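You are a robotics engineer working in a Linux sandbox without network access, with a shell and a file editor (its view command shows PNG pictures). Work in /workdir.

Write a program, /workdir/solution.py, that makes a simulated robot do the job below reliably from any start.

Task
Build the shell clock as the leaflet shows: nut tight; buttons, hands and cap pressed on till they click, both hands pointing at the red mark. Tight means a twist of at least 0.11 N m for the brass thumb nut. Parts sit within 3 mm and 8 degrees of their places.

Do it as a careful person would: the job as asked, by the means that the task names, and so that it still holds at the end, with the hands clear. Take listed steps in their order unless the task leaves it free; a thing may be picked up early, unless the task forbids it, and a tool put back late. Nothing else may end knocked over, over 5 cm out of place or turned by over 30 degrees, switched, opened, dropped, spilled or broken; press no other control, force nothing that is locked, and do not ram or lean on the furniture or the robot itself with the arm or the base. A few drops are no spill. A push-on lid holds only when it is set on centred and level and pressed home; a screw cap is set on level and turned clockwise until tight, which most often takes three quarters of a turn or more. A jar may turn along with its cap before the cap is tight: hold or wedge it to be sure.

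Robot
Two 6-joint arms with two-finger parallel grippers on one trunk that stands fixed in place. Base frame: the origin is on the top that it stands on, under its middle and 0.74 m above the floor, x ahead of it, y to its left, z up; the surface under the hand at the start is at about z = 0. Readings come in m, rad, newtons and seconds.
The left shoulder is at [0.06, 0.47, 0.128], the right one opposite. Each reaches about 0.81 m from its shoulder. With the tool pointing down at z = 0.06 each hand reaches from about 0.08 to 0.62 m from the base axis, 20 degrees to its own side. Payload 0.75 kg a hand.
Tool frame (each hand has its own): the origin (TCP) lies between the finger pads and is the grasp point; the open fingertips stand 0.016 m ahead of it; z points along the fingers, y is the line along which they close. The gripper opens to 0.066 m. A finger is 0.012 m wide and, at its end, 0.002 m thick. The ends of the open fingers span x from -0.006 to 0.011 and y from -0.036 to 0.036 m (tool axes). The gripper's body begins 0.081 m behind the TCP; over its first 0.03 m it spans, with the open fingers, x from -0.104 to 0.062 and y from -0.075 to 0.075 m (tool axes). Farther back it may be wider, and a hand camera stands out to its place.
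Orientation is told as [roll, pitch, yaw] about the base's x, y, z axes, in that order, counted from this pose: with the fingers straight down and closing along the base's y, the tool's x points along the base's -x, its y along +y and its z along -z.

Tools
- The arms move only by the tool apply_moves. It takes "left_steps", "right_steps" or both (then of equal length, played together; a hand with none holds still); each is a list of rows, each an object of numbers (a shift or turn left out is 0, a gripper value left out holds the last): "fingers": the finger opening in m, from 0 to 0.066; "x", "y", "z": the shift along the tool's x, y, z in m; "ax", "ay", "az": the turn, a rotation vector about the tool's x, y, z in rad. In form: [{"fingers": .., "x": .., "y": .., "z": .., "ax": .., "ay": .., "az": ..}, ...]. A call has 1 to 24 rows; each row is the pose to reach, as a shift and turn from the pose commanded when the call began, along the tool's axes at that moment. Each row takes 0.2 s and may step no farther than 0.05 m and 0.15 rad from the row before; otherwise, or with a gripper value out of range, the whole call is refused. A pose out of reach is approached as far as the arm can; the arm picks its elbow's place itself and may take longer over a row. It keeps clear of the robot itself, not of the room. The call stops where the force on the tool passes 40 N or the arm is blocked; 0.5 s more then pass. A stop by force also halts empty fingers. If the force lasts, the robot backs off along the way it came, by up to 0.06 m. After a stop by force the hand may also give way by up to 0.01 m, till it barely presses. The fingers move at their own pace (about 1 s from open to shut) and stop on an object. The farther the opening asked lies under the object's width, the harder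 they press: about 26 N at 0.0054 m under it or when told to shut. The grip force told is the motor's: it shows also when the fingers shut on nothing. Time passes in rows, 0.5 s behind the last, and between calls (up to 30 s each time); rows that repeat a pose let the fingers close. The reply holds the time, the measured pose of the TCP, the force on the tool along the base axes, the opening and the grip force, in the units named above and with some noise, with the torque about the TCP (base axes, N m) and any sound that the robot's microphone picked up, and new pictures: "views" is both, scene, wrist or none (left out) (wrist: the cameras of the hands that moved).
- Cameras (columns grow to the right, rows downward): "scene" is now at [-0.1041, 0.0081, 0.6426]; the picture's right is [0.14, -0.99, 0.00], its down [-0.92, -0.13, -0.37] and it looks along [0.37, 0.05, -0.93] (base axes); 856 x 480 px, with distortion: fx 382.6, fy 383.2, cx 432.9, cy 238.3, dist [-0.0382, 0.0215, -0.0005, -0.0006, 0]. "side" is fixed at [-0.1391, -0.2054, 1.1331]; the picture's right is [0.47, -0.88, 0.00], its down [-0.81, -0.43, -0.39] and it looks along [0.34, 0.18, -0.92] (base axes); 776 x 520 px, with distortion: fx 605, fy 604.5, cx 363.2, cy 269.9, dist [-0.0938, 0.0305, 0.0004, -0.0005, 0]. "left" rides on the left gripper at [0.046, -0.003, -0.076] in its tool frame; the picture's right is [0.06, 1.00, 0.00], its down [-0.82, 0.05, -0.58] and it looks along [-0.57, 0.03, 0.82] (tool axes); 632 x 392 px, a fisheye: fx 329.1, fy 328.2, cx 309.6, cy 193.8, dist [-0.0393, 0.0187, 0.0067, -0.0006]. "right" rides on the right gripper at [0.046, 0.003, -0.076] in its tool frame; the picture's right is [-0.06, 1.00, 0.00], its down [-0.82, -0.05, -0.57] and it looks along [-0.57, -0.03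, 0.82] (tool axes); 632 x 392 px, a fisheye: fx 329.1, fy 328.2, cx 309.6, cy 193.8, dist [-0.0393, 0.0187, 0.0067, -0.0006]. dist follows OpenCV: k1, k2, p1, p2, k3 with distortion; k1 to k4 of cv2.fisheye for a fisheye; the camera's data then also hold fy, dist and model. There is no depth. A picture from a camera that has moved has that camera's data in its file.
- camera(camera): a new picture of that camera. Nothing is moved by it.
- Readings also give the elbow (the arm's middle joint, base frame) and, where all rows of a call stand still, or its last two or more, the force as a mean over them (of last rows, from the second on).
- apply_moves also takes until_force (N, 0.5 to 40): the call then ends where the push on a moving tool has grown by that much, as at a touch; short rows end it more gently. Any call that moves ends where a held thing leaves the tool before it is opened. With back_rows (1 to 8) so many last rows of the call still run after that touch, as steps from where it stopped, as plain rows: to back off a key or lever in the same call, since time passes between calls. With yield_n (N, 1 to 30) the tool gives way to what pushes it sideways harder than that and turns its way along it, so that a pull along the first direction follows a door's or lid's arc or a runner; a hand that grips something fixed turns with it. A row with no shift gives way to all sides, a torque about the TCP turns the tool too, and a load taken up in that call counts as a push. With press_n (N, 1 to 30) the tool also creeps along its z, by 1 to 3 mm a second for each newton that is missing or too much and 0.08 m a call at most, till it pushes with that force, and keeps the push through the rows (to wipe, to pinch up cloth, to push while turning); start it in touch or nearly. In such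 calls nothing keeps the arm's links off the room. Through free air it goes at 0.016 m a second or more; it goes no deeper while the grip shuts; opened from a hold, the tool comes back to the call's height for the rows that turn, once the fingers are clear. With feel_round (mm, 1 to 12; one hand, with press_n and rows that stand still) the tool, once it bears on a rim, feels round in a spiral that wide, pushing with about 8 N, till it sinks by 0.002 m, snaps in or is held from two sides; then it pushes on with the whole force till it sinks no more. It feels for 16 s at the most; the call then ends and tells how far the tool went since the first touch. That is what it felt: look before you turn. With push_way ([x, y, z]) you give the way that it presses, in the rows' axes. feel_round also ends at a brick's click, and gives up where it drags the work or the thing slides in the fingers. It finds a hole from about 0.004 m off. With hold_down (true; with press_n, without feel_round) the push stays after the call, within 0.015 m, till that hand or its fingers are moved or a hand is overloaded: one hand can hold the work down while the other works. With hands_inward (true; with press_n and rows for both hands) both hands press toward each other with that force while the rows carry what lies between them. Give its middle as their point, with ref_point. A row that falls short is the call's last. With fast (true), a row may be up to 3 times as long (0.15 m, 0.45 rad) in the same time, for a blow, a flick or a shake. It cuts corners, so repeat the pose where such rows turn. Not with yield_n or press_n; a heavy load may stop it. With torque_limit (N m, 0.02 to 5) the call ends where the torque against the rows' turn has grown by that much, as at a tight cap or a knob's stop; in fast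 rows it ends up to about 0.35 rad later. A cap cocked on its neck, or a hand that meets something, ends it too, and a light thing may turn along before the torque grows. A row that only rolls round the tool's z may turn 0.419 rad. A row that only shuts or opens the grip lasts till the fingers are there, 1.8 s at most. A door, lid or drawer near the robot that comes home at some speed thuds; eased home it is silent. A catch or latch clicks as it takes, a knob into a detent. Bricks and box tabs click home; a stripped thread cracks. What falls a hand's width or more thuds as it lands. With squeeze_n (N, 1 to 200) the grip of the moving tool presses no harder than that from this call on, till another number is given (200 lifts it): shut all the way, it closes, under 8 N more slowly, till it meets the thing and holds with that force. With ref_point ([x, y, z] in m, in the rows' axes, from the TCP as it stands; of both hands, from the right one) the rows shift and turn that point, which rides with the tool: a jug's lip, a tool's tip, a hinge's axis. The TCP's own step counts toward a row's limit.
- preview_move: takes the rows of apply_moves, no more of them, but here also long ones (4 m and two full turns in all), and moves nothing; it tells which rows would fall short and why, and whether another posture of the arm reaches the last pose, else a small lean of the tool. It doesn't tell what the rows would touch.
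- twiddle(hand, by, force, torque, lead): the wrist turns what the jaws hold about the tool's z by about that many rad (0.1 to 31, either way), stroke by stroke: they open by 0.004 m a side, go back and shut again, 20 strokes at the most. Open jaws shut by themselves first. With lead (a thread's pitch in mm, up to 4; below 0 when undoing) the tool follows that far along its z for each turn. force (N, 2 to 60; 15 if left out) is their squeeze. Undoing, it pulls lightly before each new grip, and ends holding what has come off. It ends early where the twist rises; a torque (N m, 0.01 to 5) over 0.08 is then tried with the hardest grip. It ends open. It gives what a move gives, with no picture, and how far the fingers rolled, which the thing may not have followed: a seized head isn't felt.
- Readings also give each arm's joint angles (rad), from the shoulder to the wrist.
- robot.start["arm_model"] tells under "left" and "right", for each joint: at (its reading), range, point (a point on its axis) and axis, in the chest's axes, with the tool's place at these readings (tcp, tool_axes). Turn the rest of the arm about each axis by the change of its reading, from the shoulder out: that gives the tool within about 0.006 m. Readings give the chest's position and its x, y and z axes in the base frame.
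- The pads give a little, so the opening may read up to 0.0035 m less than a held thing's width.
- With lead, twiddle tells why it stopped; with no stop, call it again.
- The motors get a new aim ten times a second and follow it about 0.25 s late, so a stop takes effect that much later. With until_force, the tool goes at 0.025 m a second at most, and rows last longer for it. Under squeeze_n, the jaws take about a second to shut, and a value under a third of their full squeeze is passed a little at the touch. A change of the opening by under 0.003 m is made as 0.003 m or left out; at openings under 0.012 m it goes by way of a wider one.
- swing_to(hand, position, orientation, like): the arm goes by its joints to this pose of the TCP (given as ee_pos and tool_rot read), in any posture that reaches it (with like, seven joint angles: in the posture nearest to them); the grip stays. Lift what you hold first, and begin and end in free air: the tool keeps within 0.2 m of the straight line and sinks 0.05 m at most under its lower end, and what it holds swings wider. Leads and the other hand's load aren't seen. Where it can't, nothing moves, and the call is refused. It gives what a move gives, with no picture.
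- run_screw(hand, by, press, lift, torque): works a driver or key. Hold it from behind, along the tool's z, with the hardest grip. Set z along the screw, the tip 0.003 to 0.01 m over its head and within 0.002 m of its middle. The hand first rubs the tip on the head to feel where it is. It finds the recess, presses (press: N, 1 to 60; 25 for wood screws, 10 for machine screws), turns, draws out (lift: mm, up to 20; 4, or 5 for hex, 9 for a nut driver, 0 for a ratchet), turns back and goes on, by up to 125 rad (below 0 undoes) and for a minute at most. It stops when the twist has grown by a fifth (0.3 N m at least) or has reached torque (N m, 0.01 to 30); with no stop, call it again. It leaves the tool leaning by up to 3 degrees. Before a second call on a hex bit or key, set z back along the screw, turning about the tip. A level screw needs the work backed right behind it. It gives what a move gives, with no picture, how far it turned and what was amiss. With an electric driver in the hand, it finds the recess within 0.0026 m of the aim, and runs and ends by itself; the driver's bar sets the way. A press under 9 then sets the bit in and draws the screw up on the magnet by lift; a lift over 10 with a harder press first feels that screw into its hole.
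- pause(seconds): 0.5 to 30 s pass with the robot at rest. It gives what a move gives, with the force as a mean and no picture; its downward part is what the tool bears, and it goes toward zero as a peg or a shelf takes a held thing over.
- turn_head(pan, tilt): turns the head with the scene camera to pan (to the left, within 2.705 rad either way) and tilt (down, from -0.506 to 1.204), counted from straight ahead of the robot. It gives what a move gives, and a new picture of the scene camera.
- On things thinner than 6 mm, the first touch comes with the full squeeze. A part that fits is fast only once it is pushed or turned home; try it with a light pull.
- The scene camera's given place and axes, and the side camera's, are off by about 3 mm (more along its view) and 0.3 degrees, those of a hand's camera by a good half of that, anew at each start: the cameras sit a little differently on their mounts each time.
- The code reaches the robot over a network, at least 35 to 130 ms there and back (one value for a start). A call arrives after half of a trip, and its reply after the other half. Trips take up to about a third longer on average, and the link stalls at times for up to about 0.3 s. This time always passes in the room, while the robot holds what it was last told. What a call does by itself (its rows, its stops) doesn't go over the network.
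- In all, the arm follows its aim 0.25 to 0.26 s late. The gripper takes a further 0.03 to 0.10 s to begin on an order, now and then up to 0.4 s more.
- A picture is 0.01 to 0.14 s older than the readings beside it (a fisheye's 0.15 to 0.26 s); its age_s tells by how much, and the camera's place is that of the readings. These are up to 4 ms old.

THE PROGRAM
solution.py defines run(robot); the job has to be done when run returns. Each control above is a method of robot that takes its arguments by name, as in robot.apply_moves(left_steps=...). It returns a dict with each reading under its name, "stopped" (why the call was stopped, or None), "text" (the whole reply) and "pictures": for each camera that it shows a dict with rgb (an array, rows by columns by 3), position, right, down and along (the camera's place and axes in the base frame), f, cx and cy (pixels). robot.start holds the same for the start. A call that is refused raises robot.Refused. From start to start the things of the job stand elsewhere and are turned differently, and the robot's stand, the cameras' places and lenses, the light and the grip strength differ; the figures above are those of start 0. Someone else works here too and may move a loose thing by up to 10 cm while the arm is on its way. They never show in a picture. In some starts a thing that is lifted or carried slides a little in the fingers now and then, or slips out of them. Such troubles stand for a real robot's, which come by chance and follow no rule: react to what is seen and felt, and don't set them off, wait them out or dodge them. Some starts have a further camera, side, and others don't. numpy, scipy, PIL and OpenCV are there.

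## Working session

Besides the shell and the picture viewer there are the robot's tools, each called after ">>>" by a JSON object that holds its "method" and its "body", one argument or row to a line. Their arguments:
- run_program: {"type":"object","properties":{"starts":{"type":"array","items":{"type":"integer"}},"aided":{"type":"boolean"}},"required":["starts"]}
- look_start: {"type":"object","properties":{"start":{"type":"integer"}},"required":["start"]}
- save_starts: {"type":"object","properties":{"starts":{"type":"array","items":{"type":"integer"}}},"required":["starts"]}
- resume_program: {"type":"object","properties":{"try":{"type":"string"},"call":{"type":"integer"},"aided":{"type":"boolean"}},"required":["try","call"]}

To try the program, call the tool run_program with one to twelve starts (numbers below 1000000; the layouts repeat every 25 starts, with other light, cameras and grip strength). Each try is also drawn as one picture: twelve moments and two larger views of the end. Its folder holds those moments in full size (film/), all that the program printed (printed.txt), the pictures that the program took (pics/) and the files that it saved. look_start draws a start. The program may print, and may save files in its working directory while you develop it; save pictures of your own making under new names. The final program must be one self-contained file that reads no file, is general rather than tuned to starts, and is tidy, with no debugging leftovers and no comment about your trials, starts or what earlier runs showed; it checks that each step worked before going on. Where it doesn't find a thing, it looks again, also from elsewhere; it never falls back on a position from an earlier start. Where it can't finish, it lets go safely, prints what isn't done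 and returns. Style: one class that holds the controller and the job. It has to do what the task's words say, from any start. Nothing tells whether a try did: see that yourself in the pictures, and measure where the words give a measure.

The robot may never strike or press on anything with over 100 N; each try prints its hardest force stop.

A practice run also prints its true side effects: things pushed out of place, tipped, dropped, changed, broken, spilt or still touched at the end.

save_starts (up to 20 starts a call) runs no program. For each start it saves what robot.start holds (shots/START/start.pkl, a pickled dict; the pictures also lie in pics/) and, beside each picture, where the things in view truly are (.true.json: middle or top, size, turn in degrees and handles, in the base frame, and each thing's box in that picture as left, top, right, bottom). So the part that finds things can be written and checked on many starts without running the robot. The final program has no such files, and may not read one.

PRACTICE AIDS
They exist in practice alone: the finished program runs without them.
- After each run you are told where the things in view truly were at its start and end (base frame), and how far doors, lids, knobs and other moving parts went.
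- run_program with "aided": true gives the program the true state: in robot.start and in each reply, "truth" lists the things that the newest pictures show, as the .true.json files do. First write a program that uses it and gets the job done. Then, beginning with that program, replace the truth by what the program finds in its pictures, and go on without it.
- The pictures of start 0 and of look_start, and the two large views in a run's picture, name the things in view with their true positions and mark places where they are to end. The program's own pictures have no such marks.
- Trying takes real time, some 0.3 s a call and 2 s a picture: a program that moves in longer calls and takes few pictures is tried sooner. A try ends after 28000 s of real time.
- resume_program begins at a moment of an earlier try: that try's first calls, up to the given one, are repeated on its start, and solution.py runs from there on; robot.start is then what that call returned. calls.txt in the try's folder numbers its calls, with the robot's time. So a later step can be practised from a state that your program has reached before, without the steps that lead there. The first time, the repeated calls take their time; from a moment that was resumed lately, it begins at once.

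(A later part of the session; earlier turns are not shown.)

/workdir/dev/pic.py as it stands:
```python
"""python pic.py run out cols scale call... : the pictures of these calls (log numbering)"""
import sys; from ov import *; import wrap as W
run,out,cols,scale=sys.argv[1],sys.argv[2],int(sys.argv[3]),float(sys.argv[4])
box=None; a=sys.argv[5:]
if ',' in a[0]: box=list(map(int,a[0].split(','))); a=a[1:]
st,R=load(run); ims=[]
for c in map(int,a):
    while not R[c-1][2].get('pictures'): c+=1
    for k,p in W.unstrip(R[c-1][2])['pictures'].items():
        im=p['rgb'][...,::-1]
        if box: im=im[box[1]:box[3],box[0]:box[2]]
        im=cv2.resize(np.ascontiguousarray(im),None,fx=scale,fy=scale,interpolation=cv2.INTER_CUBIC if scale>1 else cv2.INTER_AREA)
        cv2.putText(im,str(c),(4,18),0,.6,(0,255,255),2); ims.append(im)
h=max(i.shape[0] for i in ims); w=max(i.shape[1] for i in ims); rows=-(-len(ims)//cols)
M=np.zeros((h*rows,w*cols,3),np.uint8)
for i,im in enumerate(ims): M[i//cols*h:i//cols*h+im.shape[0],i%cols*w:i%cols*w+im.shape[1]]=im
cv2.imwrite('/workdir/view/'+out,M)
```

>>> {"method": "run_program", "body": {
  "starts": [106,109,110,112,119,121,122,116,107,133,111,120]
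}}

```text
start 106: the program ran to its end; ended at 1636 s after 837 calls; force stops 0; side effects: none; picture: runs/028_start106/film.png
truly, at the start (base frame, m): clock face middle [0.346, -0.006, 0.049], turned -90.0 degrees; cork washer middle [0.246, -0.206, 0.022], turned 90.0 degrees; drilled sand dollar middle [0.346, -0.206, 0.024], turned 90.0 degrees; starfish button middle [0.272, 0.322, 0.019], turned 58.0 degrees; scallop button middle [0.499, 0.319, 0.02], turned -135.0 degrees; scallop button middle [0.306, 0.174, 0.02], turned -90.0 degrees; scallop button middle [0.451, 0.171, 0.02], turned 73.0 degrees; cockle button middle [0.398, 0.187, 0.021], turned -157.0 degrees; cockle button middle [0.209, 0.225, 0.021], turned 24.0 degrees; cockle button middle [0.366, 0.237, 0.021], turned -87.0 degrees; cockle button middle [0.425, 0.271, 0.021], turned -54.0 degrees; sea glass button middle [0.157, 0.153, 0.009], turned -58.0 degrees; sea glass button middle [0.365, 0.355, 0.021], turned -156.0 degrees; sea glass button middle [0.306, 0.244, 0.021], turned -90.0 degrees; sea glass button middle [0.215, 0.357, 0.021], turned -45.0 degrees; brass thumb nut middle [0.419, -0.145, 0.016], turned 10.0 degrees
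truly, at the end (base frame, m): clock face middle [0.333, -0.02, 0.049], turned -95.0 degrees; cork washer middle [0.334, -0.02, 0.044], turned 77.0 degrees; drilled sand dollar middle [0.333, -0.019, 0.049], turned 85.0 degrees; starfish button middle [0.422, -0.027, 0.049], turned 23.0 degrees; scallop button middle [0.34, 0.069, 0.05], turned 176.0 degrees; scallop button middle [0.244, -0.013, 0.05], turned -124.0 degrees; scallop button middle [0.326, -0.109, 0.05], turned 39.0 degrees; cockle button middle [0.26, 0.03, 0.051], turned -176.0 degrees; cockle button middle [0.253, -0.058, 0.051], turned -2.0 degrees; cockle button middle [0.406, -0.07, 0.051], turned -136.0 degrees; cockle button middle [0.413, 0.018, 0.051], turned -86.0 degrees; sea glass button middle [0.371, -0.1, 0.051], turned -45.0 degrees; sea glass button middle [0.282, -0.093, 0.051], turned 153.0 degrees; sea glass button middle [0.383, 0.053, 0.051], turned -94.0 degrees; sea glass button middle [0.295, 0.06, 0.051], turned -19.0 degrees; brass thumb nut middle [0.333, -0.02, 0.057], turned 8.0 degrees
done 18 calls 837 t 1636.2 cpu 90

start 109: the program ran to its end; ended at 1626 s after 835 calls; force stops 0; side effects: none; picture: runs/028_start109/film.png
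truly, at the start (base frame, m): clock face middle [0.346, -0.056, 0.049], turned -90.0 degrees; cork washer middle [0.246, -0.256, 0.022], turned 90.0 degrees; drilled sand dollar middle [0.346, -0.256, 0.024], turned 90.0 degrees; starfish button middle [0.339, 0.302, 0.019], turned -7.0 degrees; scallop button middle [0.473, 0.264, 0.02], turned 105.0 degrees; scallop button middle [0.306, 0.124, 0.02], turned -90.0 degrees; scallop button middle [0.425, 0.117, 0.02], turned -34.0 degrees; cockle button middle [0.386, 0.124, 0.021], turned -90.0 degrees; cockle button middle [0.178, 0.207, 0.021], turned 101.0 degrees; cockle button middle [0.386, 0.194, 0.021], turned -90.0 degrees; cockle button middle [0.461, 0.194, 0.021], turned -90.0 degrees; sea glass button middle [0.177, 0.084, 0.021], turned 128.0 degrees; sea glass button middle [0.406, 0.3, 0.021], turned -8.0 degrees; sea glass button middle [0.306, 0.194, 0.021], turned -90.0 degrees; sea glass button middle [0.227, 0.311, 0.021], turned -10.0 degrees; brass thumb nut middle [0.45, -0.285, 0.016], turned 86.0 degrees
truly, at the end (base frame, m): clock face middle [0.337, -0.067, 0.049], turned -91.0 degrees; cork washer middle [0.336, -0.066, 0.044], turned -147.0 degrees; drilled sand dollar middle [0.336, -0.067, 0.049], turned -139.0 degrees; starfish button middle [0.426, -0.068, 0.049], turned -82.0 degrees; scallop button middle [0.338, 0.022, 0.05], turned 74.0 degrees; scallop button middle [0.335, -0.156, 0.05], turned -106.0 degrees; scallop button middle [0.248, -0.065, 0.05], turned -65.0 degrees; cockle button middle [0.259, -0.11, 0.051], turned -121.0 degrees; cockle button middle [0.414, -0.023, 0.051], turned 116.0 degrees; cockle button middle [0.26, -0.021, 0.051], turned -106.0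 degrees; cockle button middle [0.413, -0.112, 0.051], turned 179.0 degrees; sea glass button middle [0.38, -0.144, 0.051], turned 97.0 degrees; sea glass button middle [0.382, 0.01, 0.051], turned -24.0 degrees; sea glass button middle [0.293, 0.011, 0.051], turned -166.0 degrees; sea glass button middle [0.291, -0.143, 0.051], turned -116.0 degrees; brass thumb nut middle [0.337, -0.067, 0.057], turned 115.0 degrees
done 18 calls 835 t 1625.7 cpu 106

start 110: the program ran to its end; ended at 1611 s after 837 calls; force stops 0; side effects: none; picture: runs/028_start110/film.png
truly, at the start (base frame, m): clock face middle [0.296, -0.006, 0.049], turned -90.0 degrees; cork washer middle [0.196, -0.206, 0.022], turned 90.0 degrees; drilled sand dollar middle [0.296, -0.206, 0.024], turned 90.0 degrees; starfish button middle [0.221, 0.315, 0.019], turned -47.0 degrees; scallop button middle [0.418, 0.353, 0.02], turned -126.0 degrees; scallop button middle [0.267, 0.203, 0.02], turned 177.0 degrees; scallop button middle [0.411, 0.174, 0.02], turned -90.0 degrees; cockle button middle [0.339, 0.176, 0.021], turned 43.0 degrees; cockle button middle [0.165, 0.282, 0.021], turned 96.0 degrees; cockle button middle [0.359, 0.243, 0.021], turned 19.0 degrees; cockle button middle [0.487, 0.248, 0.009], turned 156.0 degrees; sea glass button middle [0.202, 0.205, 0.021], turned -150.0 degrees; sea glass button middle [0.29, 0.347, 0.021], turned 12.0 degrees; sea glass button middle [0.256, 0.244, 0.021], turned -90.0 degrees; sea glass button middle [0.181, 0.314, 0.021], turned -90.0 degrees; brass thumb nut middle [0.338, -0.227, 0.016], turned 67.0 degrees
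truly, at the end (base frame, m): clock face middle [0.288, -0.01, 0.049], turned -91.0 degrees; cork washer middle [0.287, -0.01, 0.044], turned 80.0 degrees; drilled sand dollar middle [0.287, -0.011, 0.049], turned 116.0 degrees; starfish button middle [0.377, -0.012, 0.049], turned -70.0 degrees; scallop button middle [0.29, 0.079, 0.05], turned -172.0 degrees; scallop button middle [0.199, -0.008, 0.05], turned 146.0 degrees; scallop button middle [0.286, -0.099, 0.05], turned -138.0 degrees; cockle button middle [0.21, -0.053, 0.051], turned 12.0 degrees; cockle button middle [0.366, 0.032, 0.051], turned 126.0 degrees; cockle button middle [0.364, -0.056, 0.051], turned -13.0 degrees; cockle button middle [0.212, 0.036, 0.051], turned 91.0 degrees; sea glass button middle [0.33, -0.088, 0.051], turned 147.0 degrees; sea glass button middle [0.334, 0.066, 0.051], turned -19.0 degrees; sea glass button middle [0.241, -0.086, 0.051], turned -106.0 degrees; sea glass button middle [0.245, 0.068, 0.051], turned -167.0 degrees; brass thumb nut middle [0.288, -0.01, 0.057], turned 79.0 degrees
done 18 calls 837 t 1610.8 cpu 78

start 112: the program ran to its end; ended at 1528 s after 771 calls; force stops 0; side effects: none; picture: runs/028_start112/film.png
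truly, at the start (base frame, m): clock face middle [0.296, -0.006, 0.049], turned -90.0 degrees; cork washer middle [0.196, -0.206, 0.022], turned 90.0 degrees; drilled sand dollar middle [0.296, -0.206, 0.024], turned 90.0 degrees; starfish button middle [0.263, 0.306, 0.019], turned -53.0 degrees; scallop button middle [0.44, 0.339, 0.02], turned -127.0 degrees; scallop button middle [0.256, 0.174, 0.02], turned -90.0 degrees; scallop button middle [0.411, 0.174, 0.02], turned -90.0 degrees; cockle button middle [0.304, 0.188, 0.021], turned -61.0 degrees; cockle button middle [0.161, 0.234, 0.021], turned -173.0 degrees; cockle button middle [0.362, 0.278, 0.021], turned 143.0 degrees; cockle button middle [0.447, 0.249, 0.021], turned 55.0 degrees; sea glass button middle [0.137, 0.164, 0.021], turned 14.0 degrees; sea glass button middle [0.326, 0.355, 0.021], turned 22.0 degrees; sea glass button middle [0.26, 0.24, 0.021], turned 88.0 degrees; sea glass button middle [0.176, 0.349, 0.021], turned -123.0 degrees; brass thumb nut middle [0.383, -0.302, 0.016], turned 1.0 degrees
truly, at the end (base frame, m): clock face middle [0.291, -0.007, 0.049], turned -92.0 degrees; cork washer middle [0.291, -0.008, 0.044], turned 65.0 degrees; drilled sand dollar middle [0.292, -0.007, 0.049], turned 103.0 degrees; starfish button middle [0.38, -0.01, 0.049], turned -70.0 degrees; scallop button middle [0.293, 0.082, 0.05], turned 175.0 degrees; scallop button middle [0.289, -0.096, 0.05], turned -108.0 degrees; scallop button middle [0.202, -0.005, 0.05], turned -50.0 degrees; cockle button middle [0.369, 0.035, 0.051], turned -78.0 degrees; cockle button middle [0.213, -0.05, 0.051], turned 169.0 degrees; cockle button middle [0.367, -0.054, 0.051], turned 111.0 degrees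; cockle button middle [0.215, 0.039, 0.051], turned 6.0 degrees; sea glass button middle [0.334, -0.085, 0.051], turned -16.0 degrees; sea glass button middle [0.249, 0.071, 0.051], turned -69.0 degrees; sea glass button middle [0.245, -0.083, 0.051], turned 71.0 degrees; sea glass button middle [0.338, 0.069, 0.051], turned -123.0 degrees; brass thumb nut middle [0.291, -0.007, 0.057], turned -61.0 degrees
done 18 calls 771 t 1527.5 cpu 77

start 119: the program ran to its end; ended at 1408 s after 761 calls; force stops 0; side effects: none; picture: runs/028_start119/film.png
truly, at the start (base frame, m): clock face middle [0.296, -0.006, 0.049], turned -90.0 degrees; cork washer middle [0.196, -0.206, 0.022], turned 90.0 degrees; drilled sand dollar middle [0.296, -0.206, 0.024], turned 90.0 degrees; starfish button middle [0.219, 0.341, 0.019], turned -157.0 degrees; scallop button middle [0.413, 0.351, 0.02], turned -116.0 degrees; scallop button middle [0.268, 0.191, 0.02], turned -58.0 degrees; scallop button middle [0.41, 0.199, 0.02], turned -146.0 degrees; cockle button middle [0.347, 0.196, 0.021], turned -75.0 degrees; cockle button middle [0.157, 0.272, 0.021], turned -63.0 degrees; cockle button middle [0.336, 0.244, 0.021], turned -90.0 degrees; cockle button middle [0.487, 0.269, 0.009], turned -121.0 degrees; sea glass button middle [0.181, 0.207, 0.021], turned 121.0 degrees; sea glass button middle [0.302, 0.314, 0.021], turned 78.0 degrees; sea glass button middle [0.256, 0.244, 0.021], turned -90.0 degrees; sea glass button middle [0.181, 0.314, 0.021], turned -90.0 degrees; brass thumb nut middle [0.34, -0.144, 0.016], turned -175.0 degrees
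truly, at the end (base frame, m): clock face middle [0.288, -0.008, 0.049], turned -90.0 degrees; cork washer middle [0.288, -0.009, 0.044], turned 160.0 degrees; drilled sand dollar middle [0.287, -0.008, 0.049], turned -178.0 degrees; starfish button middle [0.377, -0.008, 0.049], turned 146.0 degrees; scallop button middle [0.287, 0.081, 0.05], turned -160.0 degrees; scallop button middle [0.288, -0.097, 0.05], turned -70.0 degrees; scallop button middle [0.199, -0.009, 0.05], turned -145.0 degrees; cockle button middle [0.365, -0.052, 0.051], turned -90.0 degrees; cockle button middle [0.211, -0.053, 0.051], turned -62.0 degrees; cockle button middle [0.21, 0.036, 0.051], turned -119.0 degrees; cockle button middle [0.365, 0.037, 0.051], turned -16.0 degrees; sea glass button middle [0.332, -0.085, 0.051], turned 77.0 degrees; sea glass button middle [0.332, 0.069, 0.051], turned 63.0 degrees; sea glass button middle [0.243, 0.069, 0.051], turned -164.0 degrees; sea glass button middle [0.243, -0.086, 0.051], turned -89.0 degrees; brass thumb nut middle [0.288, -0.008, 0.057], turned 140.0 degrees
done 18 calls 761 t 1407.8 cpu 77

start 121: the program ran to its end; ended at 1654 s after 835 calls; force stops 0; side effects: none; picture: runs/028_start121/film.png
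truly, at the start (base frame, m): clock face middle [0.346, -0.056, 0.049], turned -90.0 degrees; cork washer middle [0.246, -0.256, 0.022], turned 90.0 degrees; drilled sand dollar middle [0.346, -0.256, 0.024], turned 90.0 degrees; starfish button middle [0.29, 0.307, 0.019], turned -86.0 degrees; scallop button middle [0.538, 0.266, 0.008], turned -151.0 degrees; scallop button middle [0.306, 0.124, 0.02], turned -90.0 degrees; scallop button middle [0.461, 0.124, 0.02], turned -90.0 degrees; cockle button middle [0.362, 0.128, 0.021], turned -142.0 degrees; cockle button middle [0.227, 0.201, 0.021], turned 2.0 degrees; cockle button middle [0.35, 0.2, 0.021], turned -131.0 degrees; cockle button middle [0.42, 0.228, 0.021], turned 117.0 degrees; sea glass button middle [0.177, 0.168, 0.021], turned -8.0 degrees; sea glass button middle [0.395, 0.308, 0.021], turned 128.0 degrees; sea glass button middle [0.306, 0.194, 0.021], turned -90.0 degrees; sea glass button middle [0.188, 0.26, 0.021], turned 142.0 degrees; brass thumb nut middle [0.436, -0.264, 0.016], turned 165.0 degrees
truly, at the end (base frame, m): clock face middle [0.339, -0.053, 0.049], turned -92.0 degrees; cork washer middle [0.34, -0.054, 0.044], turned 147.0 degrees; drilled sand dollar middle [0.339, -0.053, 0.049], turned 117.0 degrees; starfish button middle [0.428, -0.057, 0.049], turned -163.0 degrees; scallop button middle [0.343, 0.036, 0.05], turned 131.0 degrees; scallop button middle [0.336, -0.142, 0.05], turned -107.0 degrees; scallop button middle [0.251, -0.05, 0.05], turned -91.0 degrees; cockle button middle [0.418, -0.012, 0.051], turned -146.0 degrees; cockle button middle [0.261, -0.095, 0.051], turned -18.0 degrees; cockle button middle [0.264, -0.006, 0.051], turned -164.0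 degrees; cockle button middle [0.415, -0.101, 0.051], turned 40.0 degrees; sea glass button middle [0.387, 0.022, 0.051], turned 21.0 degrees; sea glass button middle [0.292, -0.129, 0.051], turned 108.0 degrees; sea glass button middle [0.298, 0.026, 0.051], turned -167.0 degrees; sea glass button middle [0.381, -0.132, 0.051], turned 97.0 degrees; brass thumb nut middle [0.339, -0.053, 0.057], turned 177.0 degrees
done 18 calls 835 t 1654.0 cpu 103

start 122: the program did not end by itself; ended at 10891 s after 4012 calls; force stops 0; side effects: clock nut is still touched; picture: runs/028_start122/film.png
truly, at the start (base frame, m): clock face middle [0.296, -0.006, 0.049], turned -90.0 degrees; cork washer middle [0.196, -0.206, 0.022], turned 90.0 degrees; drilled sand dollar middle [0.296, -0.206, 0.024], turned 90.0 degrees; starfish button middle [0.256, 0.314, 0.019], turned -90.0 degrees; scallop button middle [0.38, 0.354, 0.02], turned -26.0 degrees; scallop button middle [0.259, 0.18, 0.02], turned -165.0 degrees; scallop button middle [0.386, 0.207, 0.02], turned 179.0 degrees; cockle button middle [0.336, 0.174, 0.021], turned -90.0 degrees; cockle button middle [0.087, 0.261, 0.009], turned 114.0 degrees; cockle button middle [0.336, 0.244, 0.021], turned -90.0 degrees; cockle button middle [0.411, 0.244, 0.021], turned -90.0 degrees; sea glass button middle [0.099, 0.091, 0.009], turned 77.0 degrees; sea glass button middle [0.336, 0.314, 0.021], turned -90.0 degrees; sea glass button middle [0.256, 0.244, 0.021], turned -90.0 degrees; sea glass button middle [0.181, 0.314, 0.021], turned -90.0 degrees; brass thumb nut middle [0.391, -0.169, 0.016], turned -180.0 degrees
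truly, at the end (base frame, m): clock face middle [0.256, 0.058, 0.049], turned -97.0 degrees; cork washer middle [0.256, 0.058, 0.044], turned 46.0 degrees; drilled sand dollar middle [0.256, 0.058, 0.049], turned 78.0 degrees; starfish button middle [0.344, 0.047, 0.049], turned -112.0 degrees; scallop button middle [0.267, 0.146, 0.05], turned -48.0 degrees; scallop button middle [0.168, 0.069, 0.05], turned 142.0 degrees; scallop button middle [0.245, -0.03, 0.05], turned 7.0 degrees; cockle button middle [0.338, 0.093, 0.051], turned -112.0 degrees; cockle button middle [0.185, 0.112, 0.051], turned 131.0 degrees; cockle button middle [0.327, 0.004, 0.051], turned -128.0 degrees; cockle button middle [0.174, 0.023, 0.051], turned -142.0 degrees; sea glass button middle [0.202, -0.013, 0.051], turned -7.0 degrees; sea glass button middle [0.31, 0.129, 0.051], turned -127.0 degrees; sea glass button middle [0.221, 0.14, 0.051], turned -173.0 degrees; sea glass button middle [0.291, -0.024, 0.051], turned -157.0 degrees; brass thumb nut middle [0.256, 0.059, 0.057], turned -135.0 degrees

start 116: the program ran to its end; ended at 1689 s after 848 calls; force stops 0; side effects: none; picture: runs/028_start116/film.png
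truly, at the start (base frame, m): clock face middle [0.296, -0.056, 0.049], turned -90.0 degrees; cork washer middle [0.196, -0.256, 0.022], turned 90.0 degrees; drilled sand dollar middle [0.296, -0.256, 0.024], turned 90.0 degrees; starfish button middle [0.228, 0.312, 0.019], turned 77.0 degrees; scallop button middle [0.435, 0.307, 0.02], turned 34.0 degrees; scallop button middle [0.256, 0.124, 0.02], turned -90.0 degrees; scallop button middle [0.387, 0.116, 0.02], turned -121.0 degrees; cockle button middle [0.336, 0.124, 0.021], turned -90.0 degrees; cockle button middle [0.166, 0.219, 0.021], turned -91.0 degrees; cockle button middle [0.339, 0.214, 0.021], turned 129.0 degrees; cockle button middle [0.429, 0.214, 0.021], turned -153.0 degrees; sea glass button middle [0.103, 0.162, 0.009], turned -134.0 degrees; sea glass button middle [0.3, 0.308, 0.021], turned -150.0 degrees; sea glass button middle [0.256, 0.194, 0.021], turned -90.0 degrees; sea glass button middle [0.181, 0.264, 0.021], turned -90.0 degrees; brass thumb nut middle [0.379, -0.188, 0.016], turned 128.0 degrees
truly, at the end (base frame, m): clock face middle [0.29, -0.061, 0.049], turned -90.0 degrees; cork washer middle [0.291, -0.061, 0.044], turned -23.0 degrees; drilled sand dollar middle [0.29, -0.061, 0.049], turned 1.0 degrees; starfish button middle [0.379, -0.061, 0.049], turned 61.0 degrees; scallop button middle [0.29, 0.028, 0.05], turned 18.0 degrees; scallop button middle [0.29, -0.15, 0.05], turned -106.0 degrees; scallop button middle [0.201, -0.061, 0.05], turned -136.0 degrees; cockle button middle [0.213, -0.017, 0.051], turned -120.0 degrees; cockle button middle [0.213, -0.106, 0.051], turned -91.0 degrees; cockle button middle [0.368, -0.106, 0.051], turned 55.0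 degrees; cockle button middle [0.368, -0.017, 0.051], turned 177.0 degrees; sea glass button middle [0.335, 0.016, 0.051], turned 180.0 degrees; sea glass button middle [0.246, -0.138, 0.051], turned 165.0 degrees; sea glass button middle [0.246, 0.016, 0.051], turned -151.0 degrees; sea glass button middle [0.335, -0.138, 0.051], turned -136.0 degrees; brass thumb nut middle [0.29, -0.061, 0.057], turned 127.0 degrees
done 18 calls 848 t 1689.1 cpu 127

start 107: the program ran to its end; ended at 1717 s after 884 calls; force stops 0; side effects: none; picture: runs/028_start107/film.png
truly, at the start (base frame, m): clock face middle [0.296, -0.006, 0.049], turned -90.0 degrees; cork washer middle [0.196, -0.206, 0.022], turned 90.0 degrees; drilled sand dollar middle [0.296, -0.206, 0.024], turned 90.0 degrees; starfish button middle [0.215, 0.327, 0.019], turned -65.0 degrees; scallop button middle [0.411, 0.36, 0.02], turned 128.0 degrees; scallop button middle [0.26, 0.202, 0.02], turned 164.0 degrees; scallop button middle [0.396, 0.2, 0.02], turned 98.0 degrees; cockle button middle [0.336, 0.174, 0.021], turned -90.0 degrees; cockle button middle [0.118, 0.257, 0.017], turned 158.0 degrees; cockle button middle [0.336, 0.244, 0.021], turned -90.0 degrees; cockle button middle [0.453, 0.251, 0.021], turned -92.0 degrees; sea glass button middle [0.139, 0.196, 0.021], turned 44.0 degrees; sea glass button middle [0.31, 0.351, 0.021], turned 30.0 degrees; sea glass button middle [0.256, 0.244, 0.021], turned -90.0 degrees; sea glass button middle [0.144, 0.356, 0.021], turned 149.0 degrees; brass thumb nut middle [0.397, -0.137, 0.016], turned -179.0 degrees
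truly, at the end (base frame, m): clock face middle [0.289, -0.007, 0.049], turned -91.0 degrees; cork washer middle [0.289, -0.006, 0.044], turned 85.0 degrees; drilled sand dollar middle [0.289, -0.006, 0.049], turned 104.0 degrees; starfish button middle [0.378, -0.009, 0.049], turned -67.0 degrees; scallop button middle [0.291, 0.082, 0.05], turned 83.0 degrees; scallop button middle [0.287, -0.096, 0.05], turned 163.0 degrees; scallop button middle [0.2, -0.005, 0.05], turned 51.0 degrees; cockle button middle [0.365, -0.053, 0.051], turned -106.0 degrees; cockle button middle [0.367, 0.036, 0.051], turned 98.0 degrees; cockle button middle [0.211, -0.05, 0.051], turned -121.0 degrees; cockle button middle [0.213, 0.039, 0.051], turned 147.0 degrees; sea glass button middle [0.243, -0.083, 0.051], turned 59.0 degrees; sea glass button middle [0.246, 0.071, 0.051], turned -62.0 degrees; sea glass button middle [0.332, -0.085, 0.051], turned -151.0 degrees; sea glass button middle [0.335, 0.069, 0.051], turned 149.0 degrees; brass thumb nut middle [0.289, -0.007, 0.057], turned 148.0 degrees
done 18 calls 884 t 1717.1 cpu 97

start 133: the program ran to its end; ended at 1589 s after 808 calls; force stops 0; side effects: none; picture: runs/028_start133/film.png
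truly, at the start (base frame, m): clock face middle [0.296, -0.006, 0.049], turned -90.0 degrees; cork washer middle [0.196, -0.206, 0.022], turned 90.0 degrees; drilled sand dollar middle [0.296, -0.206, 0.024], turned 90.0 degrees; starfish button middle [0.247, 0.358, 0.019], turned -71.0 degrees; scallop button middle [0.432, 0.349, 0.02], turned -36.0 degrees; scallop button middle [0.256, 0.174, 0.02], turned -90.0 degrees; scallop button middle [0.371, 0.2, 0.02], turned 104.0 degrees; cockle button middle [0.317, 0.166, 0.021], turned -70.0 degrees; cockle button middle [0.191, 0.238, 0.021], turned 74.0 degrees; cockle button middle [0.336, 0.244, 0.021], turned -90.0 degrees; cockle button middle [0.512, 0.263, 0.009], turned -92.0 degrees; sea glass button middle [0.13, 0.138, 0.021], turned -71.0 degrees; sea glass button middle [0.336, 0.314, 0.021], turned -90.0 degrees; sea glass button middle [0.256, 0.244, 0.021], turned -90.0 degrees; sea glass button middle [0.186, 0.352, 0.021], turned -11.0 degrees; brass thumb nut middle [0.396, -0.206, 0.016], turned -90.0 degrees
truly, at the end (base frame, m): clock face middle [0.293, -0.011, 0.049], turned -90.0 degrees; cork washer middle [0.293, -0.011, 0.044], turned 82.0 degrees; drilled sand dollar middle [0.293, -0.01, 0.049], turned 104.0 degrees; starfish button middle [0.382, -0.011, 0.049], turned -99.0 degrees; scallop button middle [0.204, -0.011, 0.05], turned -88.0 degrees; scallop button middle [0.293, 0.078, 0.05], turned -121.0 degrees; scallop button middle [0.293, -0.1, 0.05], turned 87.0 degrees; cockle button middle [0.216, -0.055, 0.051], turned -104.0 degrees; cockle button middle [0.37, -0.055, 0.051], turned 73.0 degrees; cockle button middle [0.216, 0.034, 0.051], turned -122.0 degrees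; cockle button middle [0.37, 0.034, 0.051], turned 0.0 degrees; sea glass button middle [0.337, -0.088, 0.051], turned -118.0 degrees; sea glass button middle [0.248, 0.066, 0.051], turned 179.0 degrees; sea glass button middle [0.337, 0.066, 0.051], turned -106.0 degrees; sea glass button middle [0.248, -0.088, 0.051], turned -27.0 degrees; brass thumb nut middle [0.293, -0.011, 0.057], turned -67.0 degrees
done 18 calls 808 t 1588.5 cpu 105

start 111: the program ran to its end; ended at 1643 s after 840 calls; force stops 0; side effects: none; picture: runs/028_start111/film.png
truly, at the start (base frame, m): clock face middle [0.296, 0.044, 0.049], turned -90.0 degrees; cork washer middle [0.196, -0.156, 0.022], turned 90.0 degrees; drilled sand dollar middle [0.296, -0.156, 0.024], turned 90.0 degrees; starfish button middle [0.217, 0.402, 0.019], turned -176.0 degrees; scallop button middle [0.354, 0.385, 0.02], turned 10.0 degrees; scallop button middle [0.256, 0.224, 0.02], turned -90.0 degrees; scallop button middle [0.423, 0.245, 0.02], turned -168.0 degrees; cockle button middle [0.336, 0.224, 0.021], turned -90.0 degrees; cockle button middle [0.104, 0.305, 0.009], turned 140.0 degrees; cockle button middle [0.311, 0.291, 0.021], turned -179.0 degrees; cockle button middle [0.411, 0.294, 0.021], turned -90.0 degrees; sea glass button middle [0.115, 0.237, 0.015], turned -1.0 degrees; sea glass button middle [0.277, 0.363, 0.021], turned 131.0 degrees; sea glass button middle [0.256, 0.294, 0.021], turned -90.0 degrees; sea glass button middle [0.181, 0.364, 0.021], turned -90.0 degrees; brass thumb nut middle [0.358, -0.135, 0.016], turned 117.0 degrees
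truly, at the end (base frame, m): clock face middle [0.287, 0.05, 0.049], turned -91.0 degrees; cork washer middle [0.288, 0.051, 0.044], turned 79.0 degrees; drilled sand dollar middle [0.288, 0.051, 0.049], turned 103.0 degrees; starfish button middle [0.376, 0.049, 0.049], turned 151.0 degrees; scallop button middle [0.198, 0.052, 0.05], turned -39.0 degrees; scallop button middle [0.285, -0.039, 0.05], turned -108.0 degrees; scallop button middle [0.289, 0.139, 0.05], turned -140.0 degrees; cockle button middle [0.211, 0.096, 0.051], turned -107.0 degrees; cockle button middle [0.365, 0.094, 0.051], turned -118.0 degrees; cockle button middle [0.209, 0.007, 0.051], turned 134.0 degrees; cockle button middle [0.363, 0.005, 0.051], turned -121.0 degrees; sea glass button middle [0.244, 0.128, 0.051], turned 12.0 degrees; sea glass button middle [0.33, -0.027, 0.051], turned 159.0 degrees; sea glass button middle [0.241, -0.026, 0.051], turned -108.0 degrees; sea glass button middle [0.333, 0.127, 0.051], turned -93.0 degrees; brass thumb nut middle [0.287, 0.05, 0.057], turned 140.0 degrees
done 18 calls 840 t 1642.5 cpu 83

start 120: the program ran to its end; ended at 1692 s after 848 calls; force stops 0; side effects: none; picture: runs/028_start120/film.png
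truly, at the start (base frame, m): clock face middle [0.314, -0.074, 0.049], turned -1.0 degrees; cork washer middle [0.246, -0.256, 0.022], turned 90.0 degrees; drilled sand dollar middle [0.346, -0.256, 0.024], turned 90.0 degrees; starfish button middle [0.306, 0.264, 0.019], turned -90.0 degrees; scallop button middle [0.434, 0.309, 0.02], turned 72.0 degrees; scallop button middle [0.306, 0.124, 0.02], turned -90.0 degrees; scallop button middle [0.43, 0.109, 0.02], turned 60.0 degrees; cockle button middle [0.386, 0.124, 0.021], turned -90.0 degrees; cockle button middle [0.168, 0.185, 0.017], turned 157.0 degrees; cockle button middle [0.386, 0.194, 0.021], turned -90.0 degrees; cockle button middle [0.423, 0.193, 0.021], turned 139.0 degrees; sea glass button middle [0.185, 0.117, 0.021], turned 174.0 degrees; sea glass button middle [0.386, 0.264, 0.021], turned -90.0 degrees; sea glass button middle [0.306, 0.194, 0.021], turned -90.0 degrees; sea glass button middle [0.204, 0.282, 0.021], turned -33.0 degrees; brass thumb nut middle [0.35, 0.076, 0.016], turned 134.0 degrees
truly, at the end (base frame, m): clock face middle [0.308, -0.08, 0.049], turned -2.0 degrees; cork washer middle [0.308, -0.079, 0.044], turned 104.0 degrees; drilled sand dollar middle [0.308, -0.081, 0.049], turned 88.0 degrees; starfish button middle [0.311, 0.009, 0.049], turned -106.0 degrees; scallop button middle [0.219, -0.077, 0.05], turned 26.0 degrees; scallop button middle [0.397, -0.082, 0.05], turned -106.0 degrees; scallop button middle [0.306, -0.169, 0.05], turned -2.0 degrees; cockle button middle [0.262, -0.156, 0.051], turned -166.0 degrees; cockle button middle [0.266, -0.002, 0.051], turned 113.0 degrees; cockle button middle [0.351, -0.158, 0.051], turned -151.0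 degrees; cockle button middle [0.355, -0.004, 0.051], turned 108.0 degrees; sea glass button middle [0.384, -0.127, 0.051], turned 145.0 degrees; sea glass button middle [0.387, -0.038, 0.051], turned -121.0 degrees; sea glass button middle [0.233, -0.033, 0.051], turned -136.0 degrees; sea glass button middle [0.23, -0.122, 0.051], turned -65.0 degrees; brass thumb nut middle [0.308, -0.08, 0.057], turned 101.0 degrees
done 18 calls 848 t 1692.2 cpu 108
```

```bash
cd /workdir; L=runs/028_start122/log.txt; wc -l $L; grep -n "STEP" $L | tail -22 | cut -c1-80; n=$(grep -n "STEP ('sand dollar', None) True" $L | cut -d: -f1); tail -n +$n $L | grep -v "fit \|  off" | grep "PLAN\|->\|TEXT\|STEP\|survey" | grep -v "sink ->\|regrip_nut -> pose" | cut -c1-150 | head -50
```

```text
4259 runs/028_start122/log.txt
642: 507 STEP ('sea glass', 10) True
690: 540 STEP ('washer', None) True
735: 573 STEP ('sand dollar', None) True
752: 592 STEP ('nut', None) False
987: 822 STEP ('nut', None) False
1197:1028 STEP ('nut', None) False
1394:1227 STEP ('nut', None) False
1597:1422 STEP ('nut', None) False
1807:1626 STEP ('nut', None) False
1925:1732 STEP ('nut', None) False
2134:1936 STEP ('nut', None) False
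2343:2154 STEP ('nut', None) False
2425:2229 STEP ('nut', None) False
2621:2424 STEP ('nut', None) False
2820:2621 STEP ('nut', None) False
3022:2812 STEP ('nut', None) False
3053:2830 STEP ('nut', None) False
3278:3072 STEP ('nut', None) False
3475:3263 STEP ('nut', None) False
3668:3445 STEP ('nut', None) False
3871:3636 STEP ('nut', None) False
4066:3826 STEP ('nut', None) False
 573 STEP ('sand dollar', None) True
 575 survey True face [298.5  -2.3 -13.6] nut:2.1 hou:1.9 min:2.2 cap:0.9 ?:inf ?:inf ?:inf ?:inf
 575 PLAN ('nut', None) t=1046 right cost 0.7 at [ 399.3 -171.1   12.0] turn 75 tilt 0 spot None cpu 0.1
 578 inspect -> True
 589 pick -> True
 590 TEXT ['stopped in row 5 (right hand): the held thing left the tool; the commanded pose is now the measured one']
 590 mount -> False
 592 STEP ('nut', None) False
 595 survey True face [298.5  -2.3 -13.6] nut:1.7 hou:1.8 min:2.2 cap:0.9 ?:inf ?:inf ?:inf ?:inf ?:inf
 595 PLAN ('nut', None) t=1088 right cost 3.5 at [ 467.8 -209.4   12.0] turn 180 tilt 10 spot [ 160.0 -100.0   12.0] cpu 2.1
 599 inspect -> True
 609 pick -> True
 620 insert -> pose
 632 mount -> True
 633 locate -> [  0.3  -0.2   0.3 -12.8   0.4  -0.0]
 822 tighten -> False
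 822 fasten -> False
 822 STEP ('nut', None) False
 824 survey True face [293.0 -11.2 -30.3] hou:1.8 min:2.2 cap:0.8 ?:inf ?:inf ?:inf ?:inf ?:inf
 825 visit -> left
 826 locate -> [  0.0  -0.1  -0.7 -23.7 -12.7   0.0]
 827 locate -> [ -0.1  -0.0  -0.4 -21.8  -4.9   0.0]
1028 tighten -> False
1028 fasten -> False
1028 STEP ('nut', None) False
1031 survey True face [288.3   4.6 -32.6] hou:1.7 min:2.2 cap:0.8 ?:inf ?:inf ?:inf ?:inf ?:inf
1032 visit -> left
1033 locate -> [  0.3  -0.8  -0.7 -14.4 -15.1  -0.0]
1034 locate -> [  0.2  -0.8  -0.7 -14.8 -15.3  -0.0]
1227 tighten -> False
1227 fasten -> False
1227 STEP ('nut', None) False
1230 survey True face [286.2  11.2 -38.4] hou:1.7 min:2.2 cap:0.9 ?:inf ?:inf ?:inf ?:inf ?:inf
1231 visit -> right
1232 locate -> [ -0.1  -0.8   0.5  17.9 -16.9   0.0]
1233 locate -> [ -0.1  -0.8   0.7  15.4 -15.9   0.0]
1422 tighten -> False
1422 fasten -> False
1422 STEP ('nut', None) False
1424 survey True face [283.5   6.2 -47.4] hou:1.8 min:2.1 cap:0.9 ?:inf ?:inf ?:inf ?:inf
1425 visit -> right
1426 locate -> [ 0.5  0.2  0.7 15.0 -0.4  0.0]
1427 locate -> [ 0.4  0.3  0.6 18.7  2.6  0.0]
1626 tighten -> False
1626 fasten -> False
1626 STEP ('nut', None) False
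1628 survey True face [282.0   1.0 -55.4] hou:1.8 min:2.1 cap:0.9 ?:inf ?:inf ?:inf ?:inf
1629 visit -> left
1630 locate -> [ -0.1   0.2  -0.1 -31.7  28.2   0.0]
1631 locate -> [ -0.1   0.0  -0.8 -16.2  37.4   0.0]
```

```bash
cd /workdir; for d in runs/028_*; do echo $d $(date -r $(ls $d/snap/* | head -1) +%H:%M) $(date -r $d/log.txt +%H:%M) $(date -r $d/film.png +%H:%M); done; ls -l --time-style=+%H:%M runs/028_start122/snap | awk '{print $6,$7}' | tail -42 | tr '\n' ';' | cut -c1-1100; echo; nproc; uptime
```

```text
runs/028_start106 11:30 12:21 00:00
runs/028_start107 11:30 12:22 00:00
runs/028_start109 11:31 12:21 00:00
runs/028_start110 11:30 12:20 00:00
runs/028_start111 11:31 12:22 00:00
runs/028_start112 11:30 12:17 00:00
runs/028_start116 11:31 12:22 00:00
runs/028_start119 11:30 12:15 00:00
runs/028_start120 11:30 12:20 00:00
runs/028_start121 11:30 12:21 00:00
runs/028_start122 11:31 19:17 00:00
runs/028_start133 11:30 12:17 00:00
12:01 0573_nut.pkl;12:01 0589_mount.pkl;12:02 0592_nut.pkl;12:02 0609_mount.pkl;12:03 0620_finish.pkl;12:04 0632_fasten.pkl;12:31 0822_nut.pkl;12:31 0826_fasten.pkl;12:55 1028_nut.pkl;12:55 1033_fasten.pkl;13:21 1227_nut.pkl;13:22 1232_fasten.pkl;13:47 1422_nut.pkl;13:47 1426_fasten.pkl;14:15 1626_nut.pkl;14:15 1630_fasten.pkl;14:29 1732_nut.pkl;14:29 1736_fasten.pkl;14:56 1936_nut.pkl;14:56 1941_fasten.pkl;15:25 2154_nut.pkl;15:25 2158_fasten.pkl;15:33 2229_nut.pkl;15:33 2234_fasten.pkl;16:02 2424_nut.pkl;16:02 2429_fasten.pkl;16:28 2621_nut.pkl;16:29 2626_fasten.pkl;16:52 2812_nut.pkl;16:52 2817_fasten.pkl;16:53 2830_nut.pkl;16:53 2835_fasten.pkl;17:11 3072_nut.pkl;17:11 3076_fasten.pkl;17:37 3263_nut.pkl;17:38 3268_fasten.pkl;18:02 3445_nut.pkl;18:02 3450_fasten.pkl;18:27 3636_nut.pkl;18:27 3641_fasten.pkl;18:52 3826_nut.pkl;18:52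 3831_fasten.pkl;

2
 19:29:08 up 21:07,  0 users,  load average: 0.12, 0.05, 0.01
```

```bash
cd /workdir; L=runs/028_start122/log.txt; awk '$1>=610 && $1<=690' $L | grep -v "fit \|  off\|align x\|sink ->" | cut -c1-150 | head -75
```

```text
 615 descend held-seat [ 0.2  0.0 21.2] F [1.7 3.9 1.1] T 0.02 J7 0.06 op 23.8 
 616 sink held-seat [ 0.5  0.6 19.1] F [0.7 2.1 1.7] T 0.00 J7 0.06 op 23.8 
 617 sink held-seat [ 0.7  0.6 17.7] F [0.9 1.5 2.2] T 0.01 J7 0.06 op 23.8 
 618 sink held-seat [ 0.4  0.5 16.2] F [1.3 2.2 1.9] T 0.03 J7 0.06 op 23.8 
 619 sink held-seat [ 0.6  0.7 14.7] F [0.5 1.8 1.4] T 0.01 J7 0.06 op 23.8 
 620 sink held-seat [ 0.5  0.6 13.4] F [0.8 0.9 1.8] T 0.02 J7 0.06 op 23.8 
 620 insert -> pose
 621 sink held-seat [ 0.5  0.8 10.4] F [0.2 1.6 4.0] T 0.05 J7 0.06 op 23.8 
 622 sink held-seat [0.1 0.8 9.7] F [0.4 2.3 9.0] T 0.01 J7 0.06 op 23.8 
 623 sink held-seat [-0.1  0.4  3.7] F [-0.6 -0.3  2.4] T 0.02 J7 0.06 op 23.4 
 624 sink held-seat [0.1 0.5 2.1] F [1.4 1.2 2.3] T 0.03 J7 0.06 op 23.4 
 625 sink held-seat [-0.2  0.3  1.6] F [-1.8 -2.3  3.1] T 0.06 J7 0.06 op 23.4 
 626 sink held-seat [-0.2  0.4  1.4] F [-0.7 -1.8  5.6] T -0.01 J7 0.06 op 23.4 
 627 sink held-seat [-0.2  0.5  1.2] F [-0.2 -0.9  6.6] T 0.03 J7 0.06 op 23.4 
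 628 sink held-seat [-0.0  0.8  0.2] F [ 1.1  2.1 12.1] T 0.04 J7 0.06 op 23.4 
 630 screw held-seat [-0.2  0.4  0.1] F [1.2 1.7 4.7] T 0.04 J7 2.73 op 23.4 
 631 finish held-seat [-0.4  0.6  0.2] F [0.4 1.9 0.7] T -0.01 J7 2.73 op 32.5 
 632 mount -> True
 633 locate -> [  0.3  -0.2   0.3 -12.8   0.4  -0.0]
 636 regrip_nut tip [300.3  -4.3  78.9] F [4.5 7.9 0.8] T -0.07 op 36.7/0 
 640 sink tip [296.8  -2.6  61.5] F [0.3 2.2 1.7] T -0.01 op 36.7/0 
 641 sink tip [296.8  -2.4  59.5] F [0.9 1.4 2.0] T -0.02 op 36.7/0 
 642 sink tip [296.4  -2.9  56.7] F [1.1 2.0 1.7] T 0.01 op 36.7/0 
 643 regrip_nut tip [296.8  -3.3  56.4] F [-0.4 -1.0  3.2] T 0.01 op 23.4/34 
 643 regrip_nut -> pose
 645 screw held-seat [ 0.7 -0.4 -0.4] F [1.3 2.6 5.2] T 0.08 J7 2.23 op 23.4 {'torque_limit': 0.08}
 646 tighten held-seat [ 0.5 -0.2 -0.3] F [ 0.7 -1.2 -0.6] T -0.04 J7 2.23 op 32.5 
 649 regrip_nut tip [298.1  -5.5  72.1] F [ 2.7  7.2 -0.6] T -0.09 op 36.4/0 
 652 sink tip [297.0  -4.3  60.1] F [1.9 3.0 1.3] T 0.00 op 36.4/0 
 653 sink tip [297.1  -4.1  59.1] F [-0.9 -1.1  1.4] T 0.02 op 36.4/0 
 654 sink tip [297.0  -4.2  57.5] F [0.7 1.8 1.3] T -0.01 op 36.4/0 
 655 regrip_nut tip [297.0  -4.0  56.1] F [1.1 4.4 4.4] T -0.03 op 23.4/33 
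 655 regrip_nut -> pose
 657 screw held-seat [ 0.3 -1.2 -1.7] F [-0.2 -2.0  2.7] T 0.06 J7 2.23 op 23.4 {'torque_limit': 0.08}
 658 tighten held-seat [ 0.3 -1.2 -1.8] F [ 0.8 -0.1  1.2] T 0.03 J7 2.23 op 32.5 
 661 regrip_nut tip [298.2  -6.7  71.1] F [3.8 8.1 0.8] T -0.07 op 36.7/0 
 664 sink tip [296.1  -4.5  60.6] F [-0.6  0.3  1.7] T -0.03 op 36.7/0 
 665 sink tip [296.4  -4.5  59.8] F [1.3 1.3 2.7] T 0.01 op 36.7/0 
 666 sink tip [296.4  -4.4  58.7] F [0.8 1.2 2.0] T 0.01 op 36.7/0 
 667 sink tip [296.4  -4.0  56.9] F [1.2 1.9 1.9] T 0.01 op 36.7/0 
 668 regrip_nut tip [296.2  -4.6  55.4] F [-2.1 -2.2  2.3] T -0.05 op 22.0/34 
 668 regrip_nut -> pose
 670 screw held-seat [ 0.5 -0.4 -1.5] F [1.6 2.4 5.0] T 0.05 J7 2.23 op 22.0 {'torque_limit': 0.08}
 671 tighten held-seat [ 0.1 -0.3 -1.5] F [-0.9  1.2  0.0] T -0.03 J7 2.23 op 31.1 
 674 regrip_nut tip [297.0  -6.8  71.2] F [ 3.1  8.0 -0.1] T -0.02 op 36.0/0 
 677 sink tip [296.5  -5.6  60.7] F [1.3 2.0 2.3] T 0.01 op 36.0/0 
 678 sink tip [296.5  -5.7  58.1] F [-0.5 -1.0  0.6] T 0.01 op 36.0/0 
 679 sink tip [296.7  -5.0  57.7] F [0.2 1.9 2.9] T 0.00 op 36.0/0 
 680 regrip_nut tip [296.1  -4.9  55.9] F [0.7 3.0 4.6] T -0.07 op 23.4/33 
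 680 regrip_nut -> pose
 682 screw held-seat [ 0.6 -1.3 -1.8] F [1.8 3.3 4.6] T 0.08 J7 2.23 op 23.4 {'torque_limit': 0.08}
 683 tighten held-seat [ 0.3 -1.2 -1.7] F [0.2 0.9 0.2] T 0.01 J7 2.23 op 32.5 
 686 regrip_nut tip [296.9  -9.5  71.3] F [ 0.9  2.1 -1.2] T -0.05 op 36.7/0 
 689 sink tip [295.5  -5.7  61.4] F [0.6 1.6 2.4] T -0.02 op 36.7/0 
 690 sink tip [295.5  -5.6  59.9] F [0.0 0.8 1.7] T 0.02 op 36.7/0 
```

```bash
cd /workdir/dev; awk '$1>=573 && $1<=614' ../runs/028_start122/log.txt | grep "fit .*sight_thing\|sight_held\|replan" | cut -c1-140; python pic.py 028_start122 a.png 2 2.4 220,60,420,200 578 581 599 602;  awk '/PLAN \(.nut/{f=1} f&&/insert ->/{g=1} g&&n++<9' ../runs/028_start119/log.txt | cut -c1-110
```

```text
 578 fit 166 sight_thing 0.87 [-5.1  0.7 -0.0 23.8 -6.0  0.0]
 578 replan ('nut', None) t=1054 right cost 0.6 at [ 394.2 -170.5   12.0] turn 59 tilt 0 spot None cpu 0.1
 582 fit 167 sight_thing 0.88 [-0.2  0.2  0.4 12.7 -1.9  0.0]
 599 fit 168 sight_thing 0.85 [-6.0  0.5 -0.1 13.3 35.3 -0.0]
 599 replan ('nut', None) t=1101 right cost 2.0 at [ 461.9 -208.9   11.9] turn 180 tilt 0 spot None cpu 0.0
 602 fit 169 sight_thing 0.86 [ 0.3  0.1  0.2 -0.9 -3.8 -0.0]
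 611 fit 170 sight_held 0.83 [-0.3  0.1 -0.1 -2.5 -2.8 -0.0]
 614 fit 172 sight_held 0.80 [-0.2  0.2  0.0 -2.4 -5.4 -0.0]
 501 insert -> pose
 502 sink held-seat [-0.4  0.6 11.8] F [0.1 1.8 2.6] T -0.05 J7 -0.07 op 23.8 
 503 sink held-seat [-0.4  0.4  9.9] F [1.0 1.6 5.0] T -0.05 J7 -0.07 op 23.8 
 504 sink held-seat [-0.2 -0.1  5.4] F [-0.1  0.4  4.5] T -0.04 J7 -0.07 op 23.7 
 505 sink held-seat [-0.1 -0.1  5.3] F [0.1 0.6 7.8] T -0.03 J7 -0.07 op 23.7 
 506 sink held-seat [-0.1 -0.0  5.3] F [0.1 1.0 9.9] T -0.10 J7 -0.07 op 23.7 
 506 sink -> False
 508 screw held-seat [-0.7 -0.4  4.5] F [1.8 3.5 5.8] T 0.08 J7 2.63 op 23.4 
 509 finish held-seat [-0.8 -1.9  4.4] F [-1.5 -2.1  0.9] T 0.08 J7 2.64 op 32.3 
```

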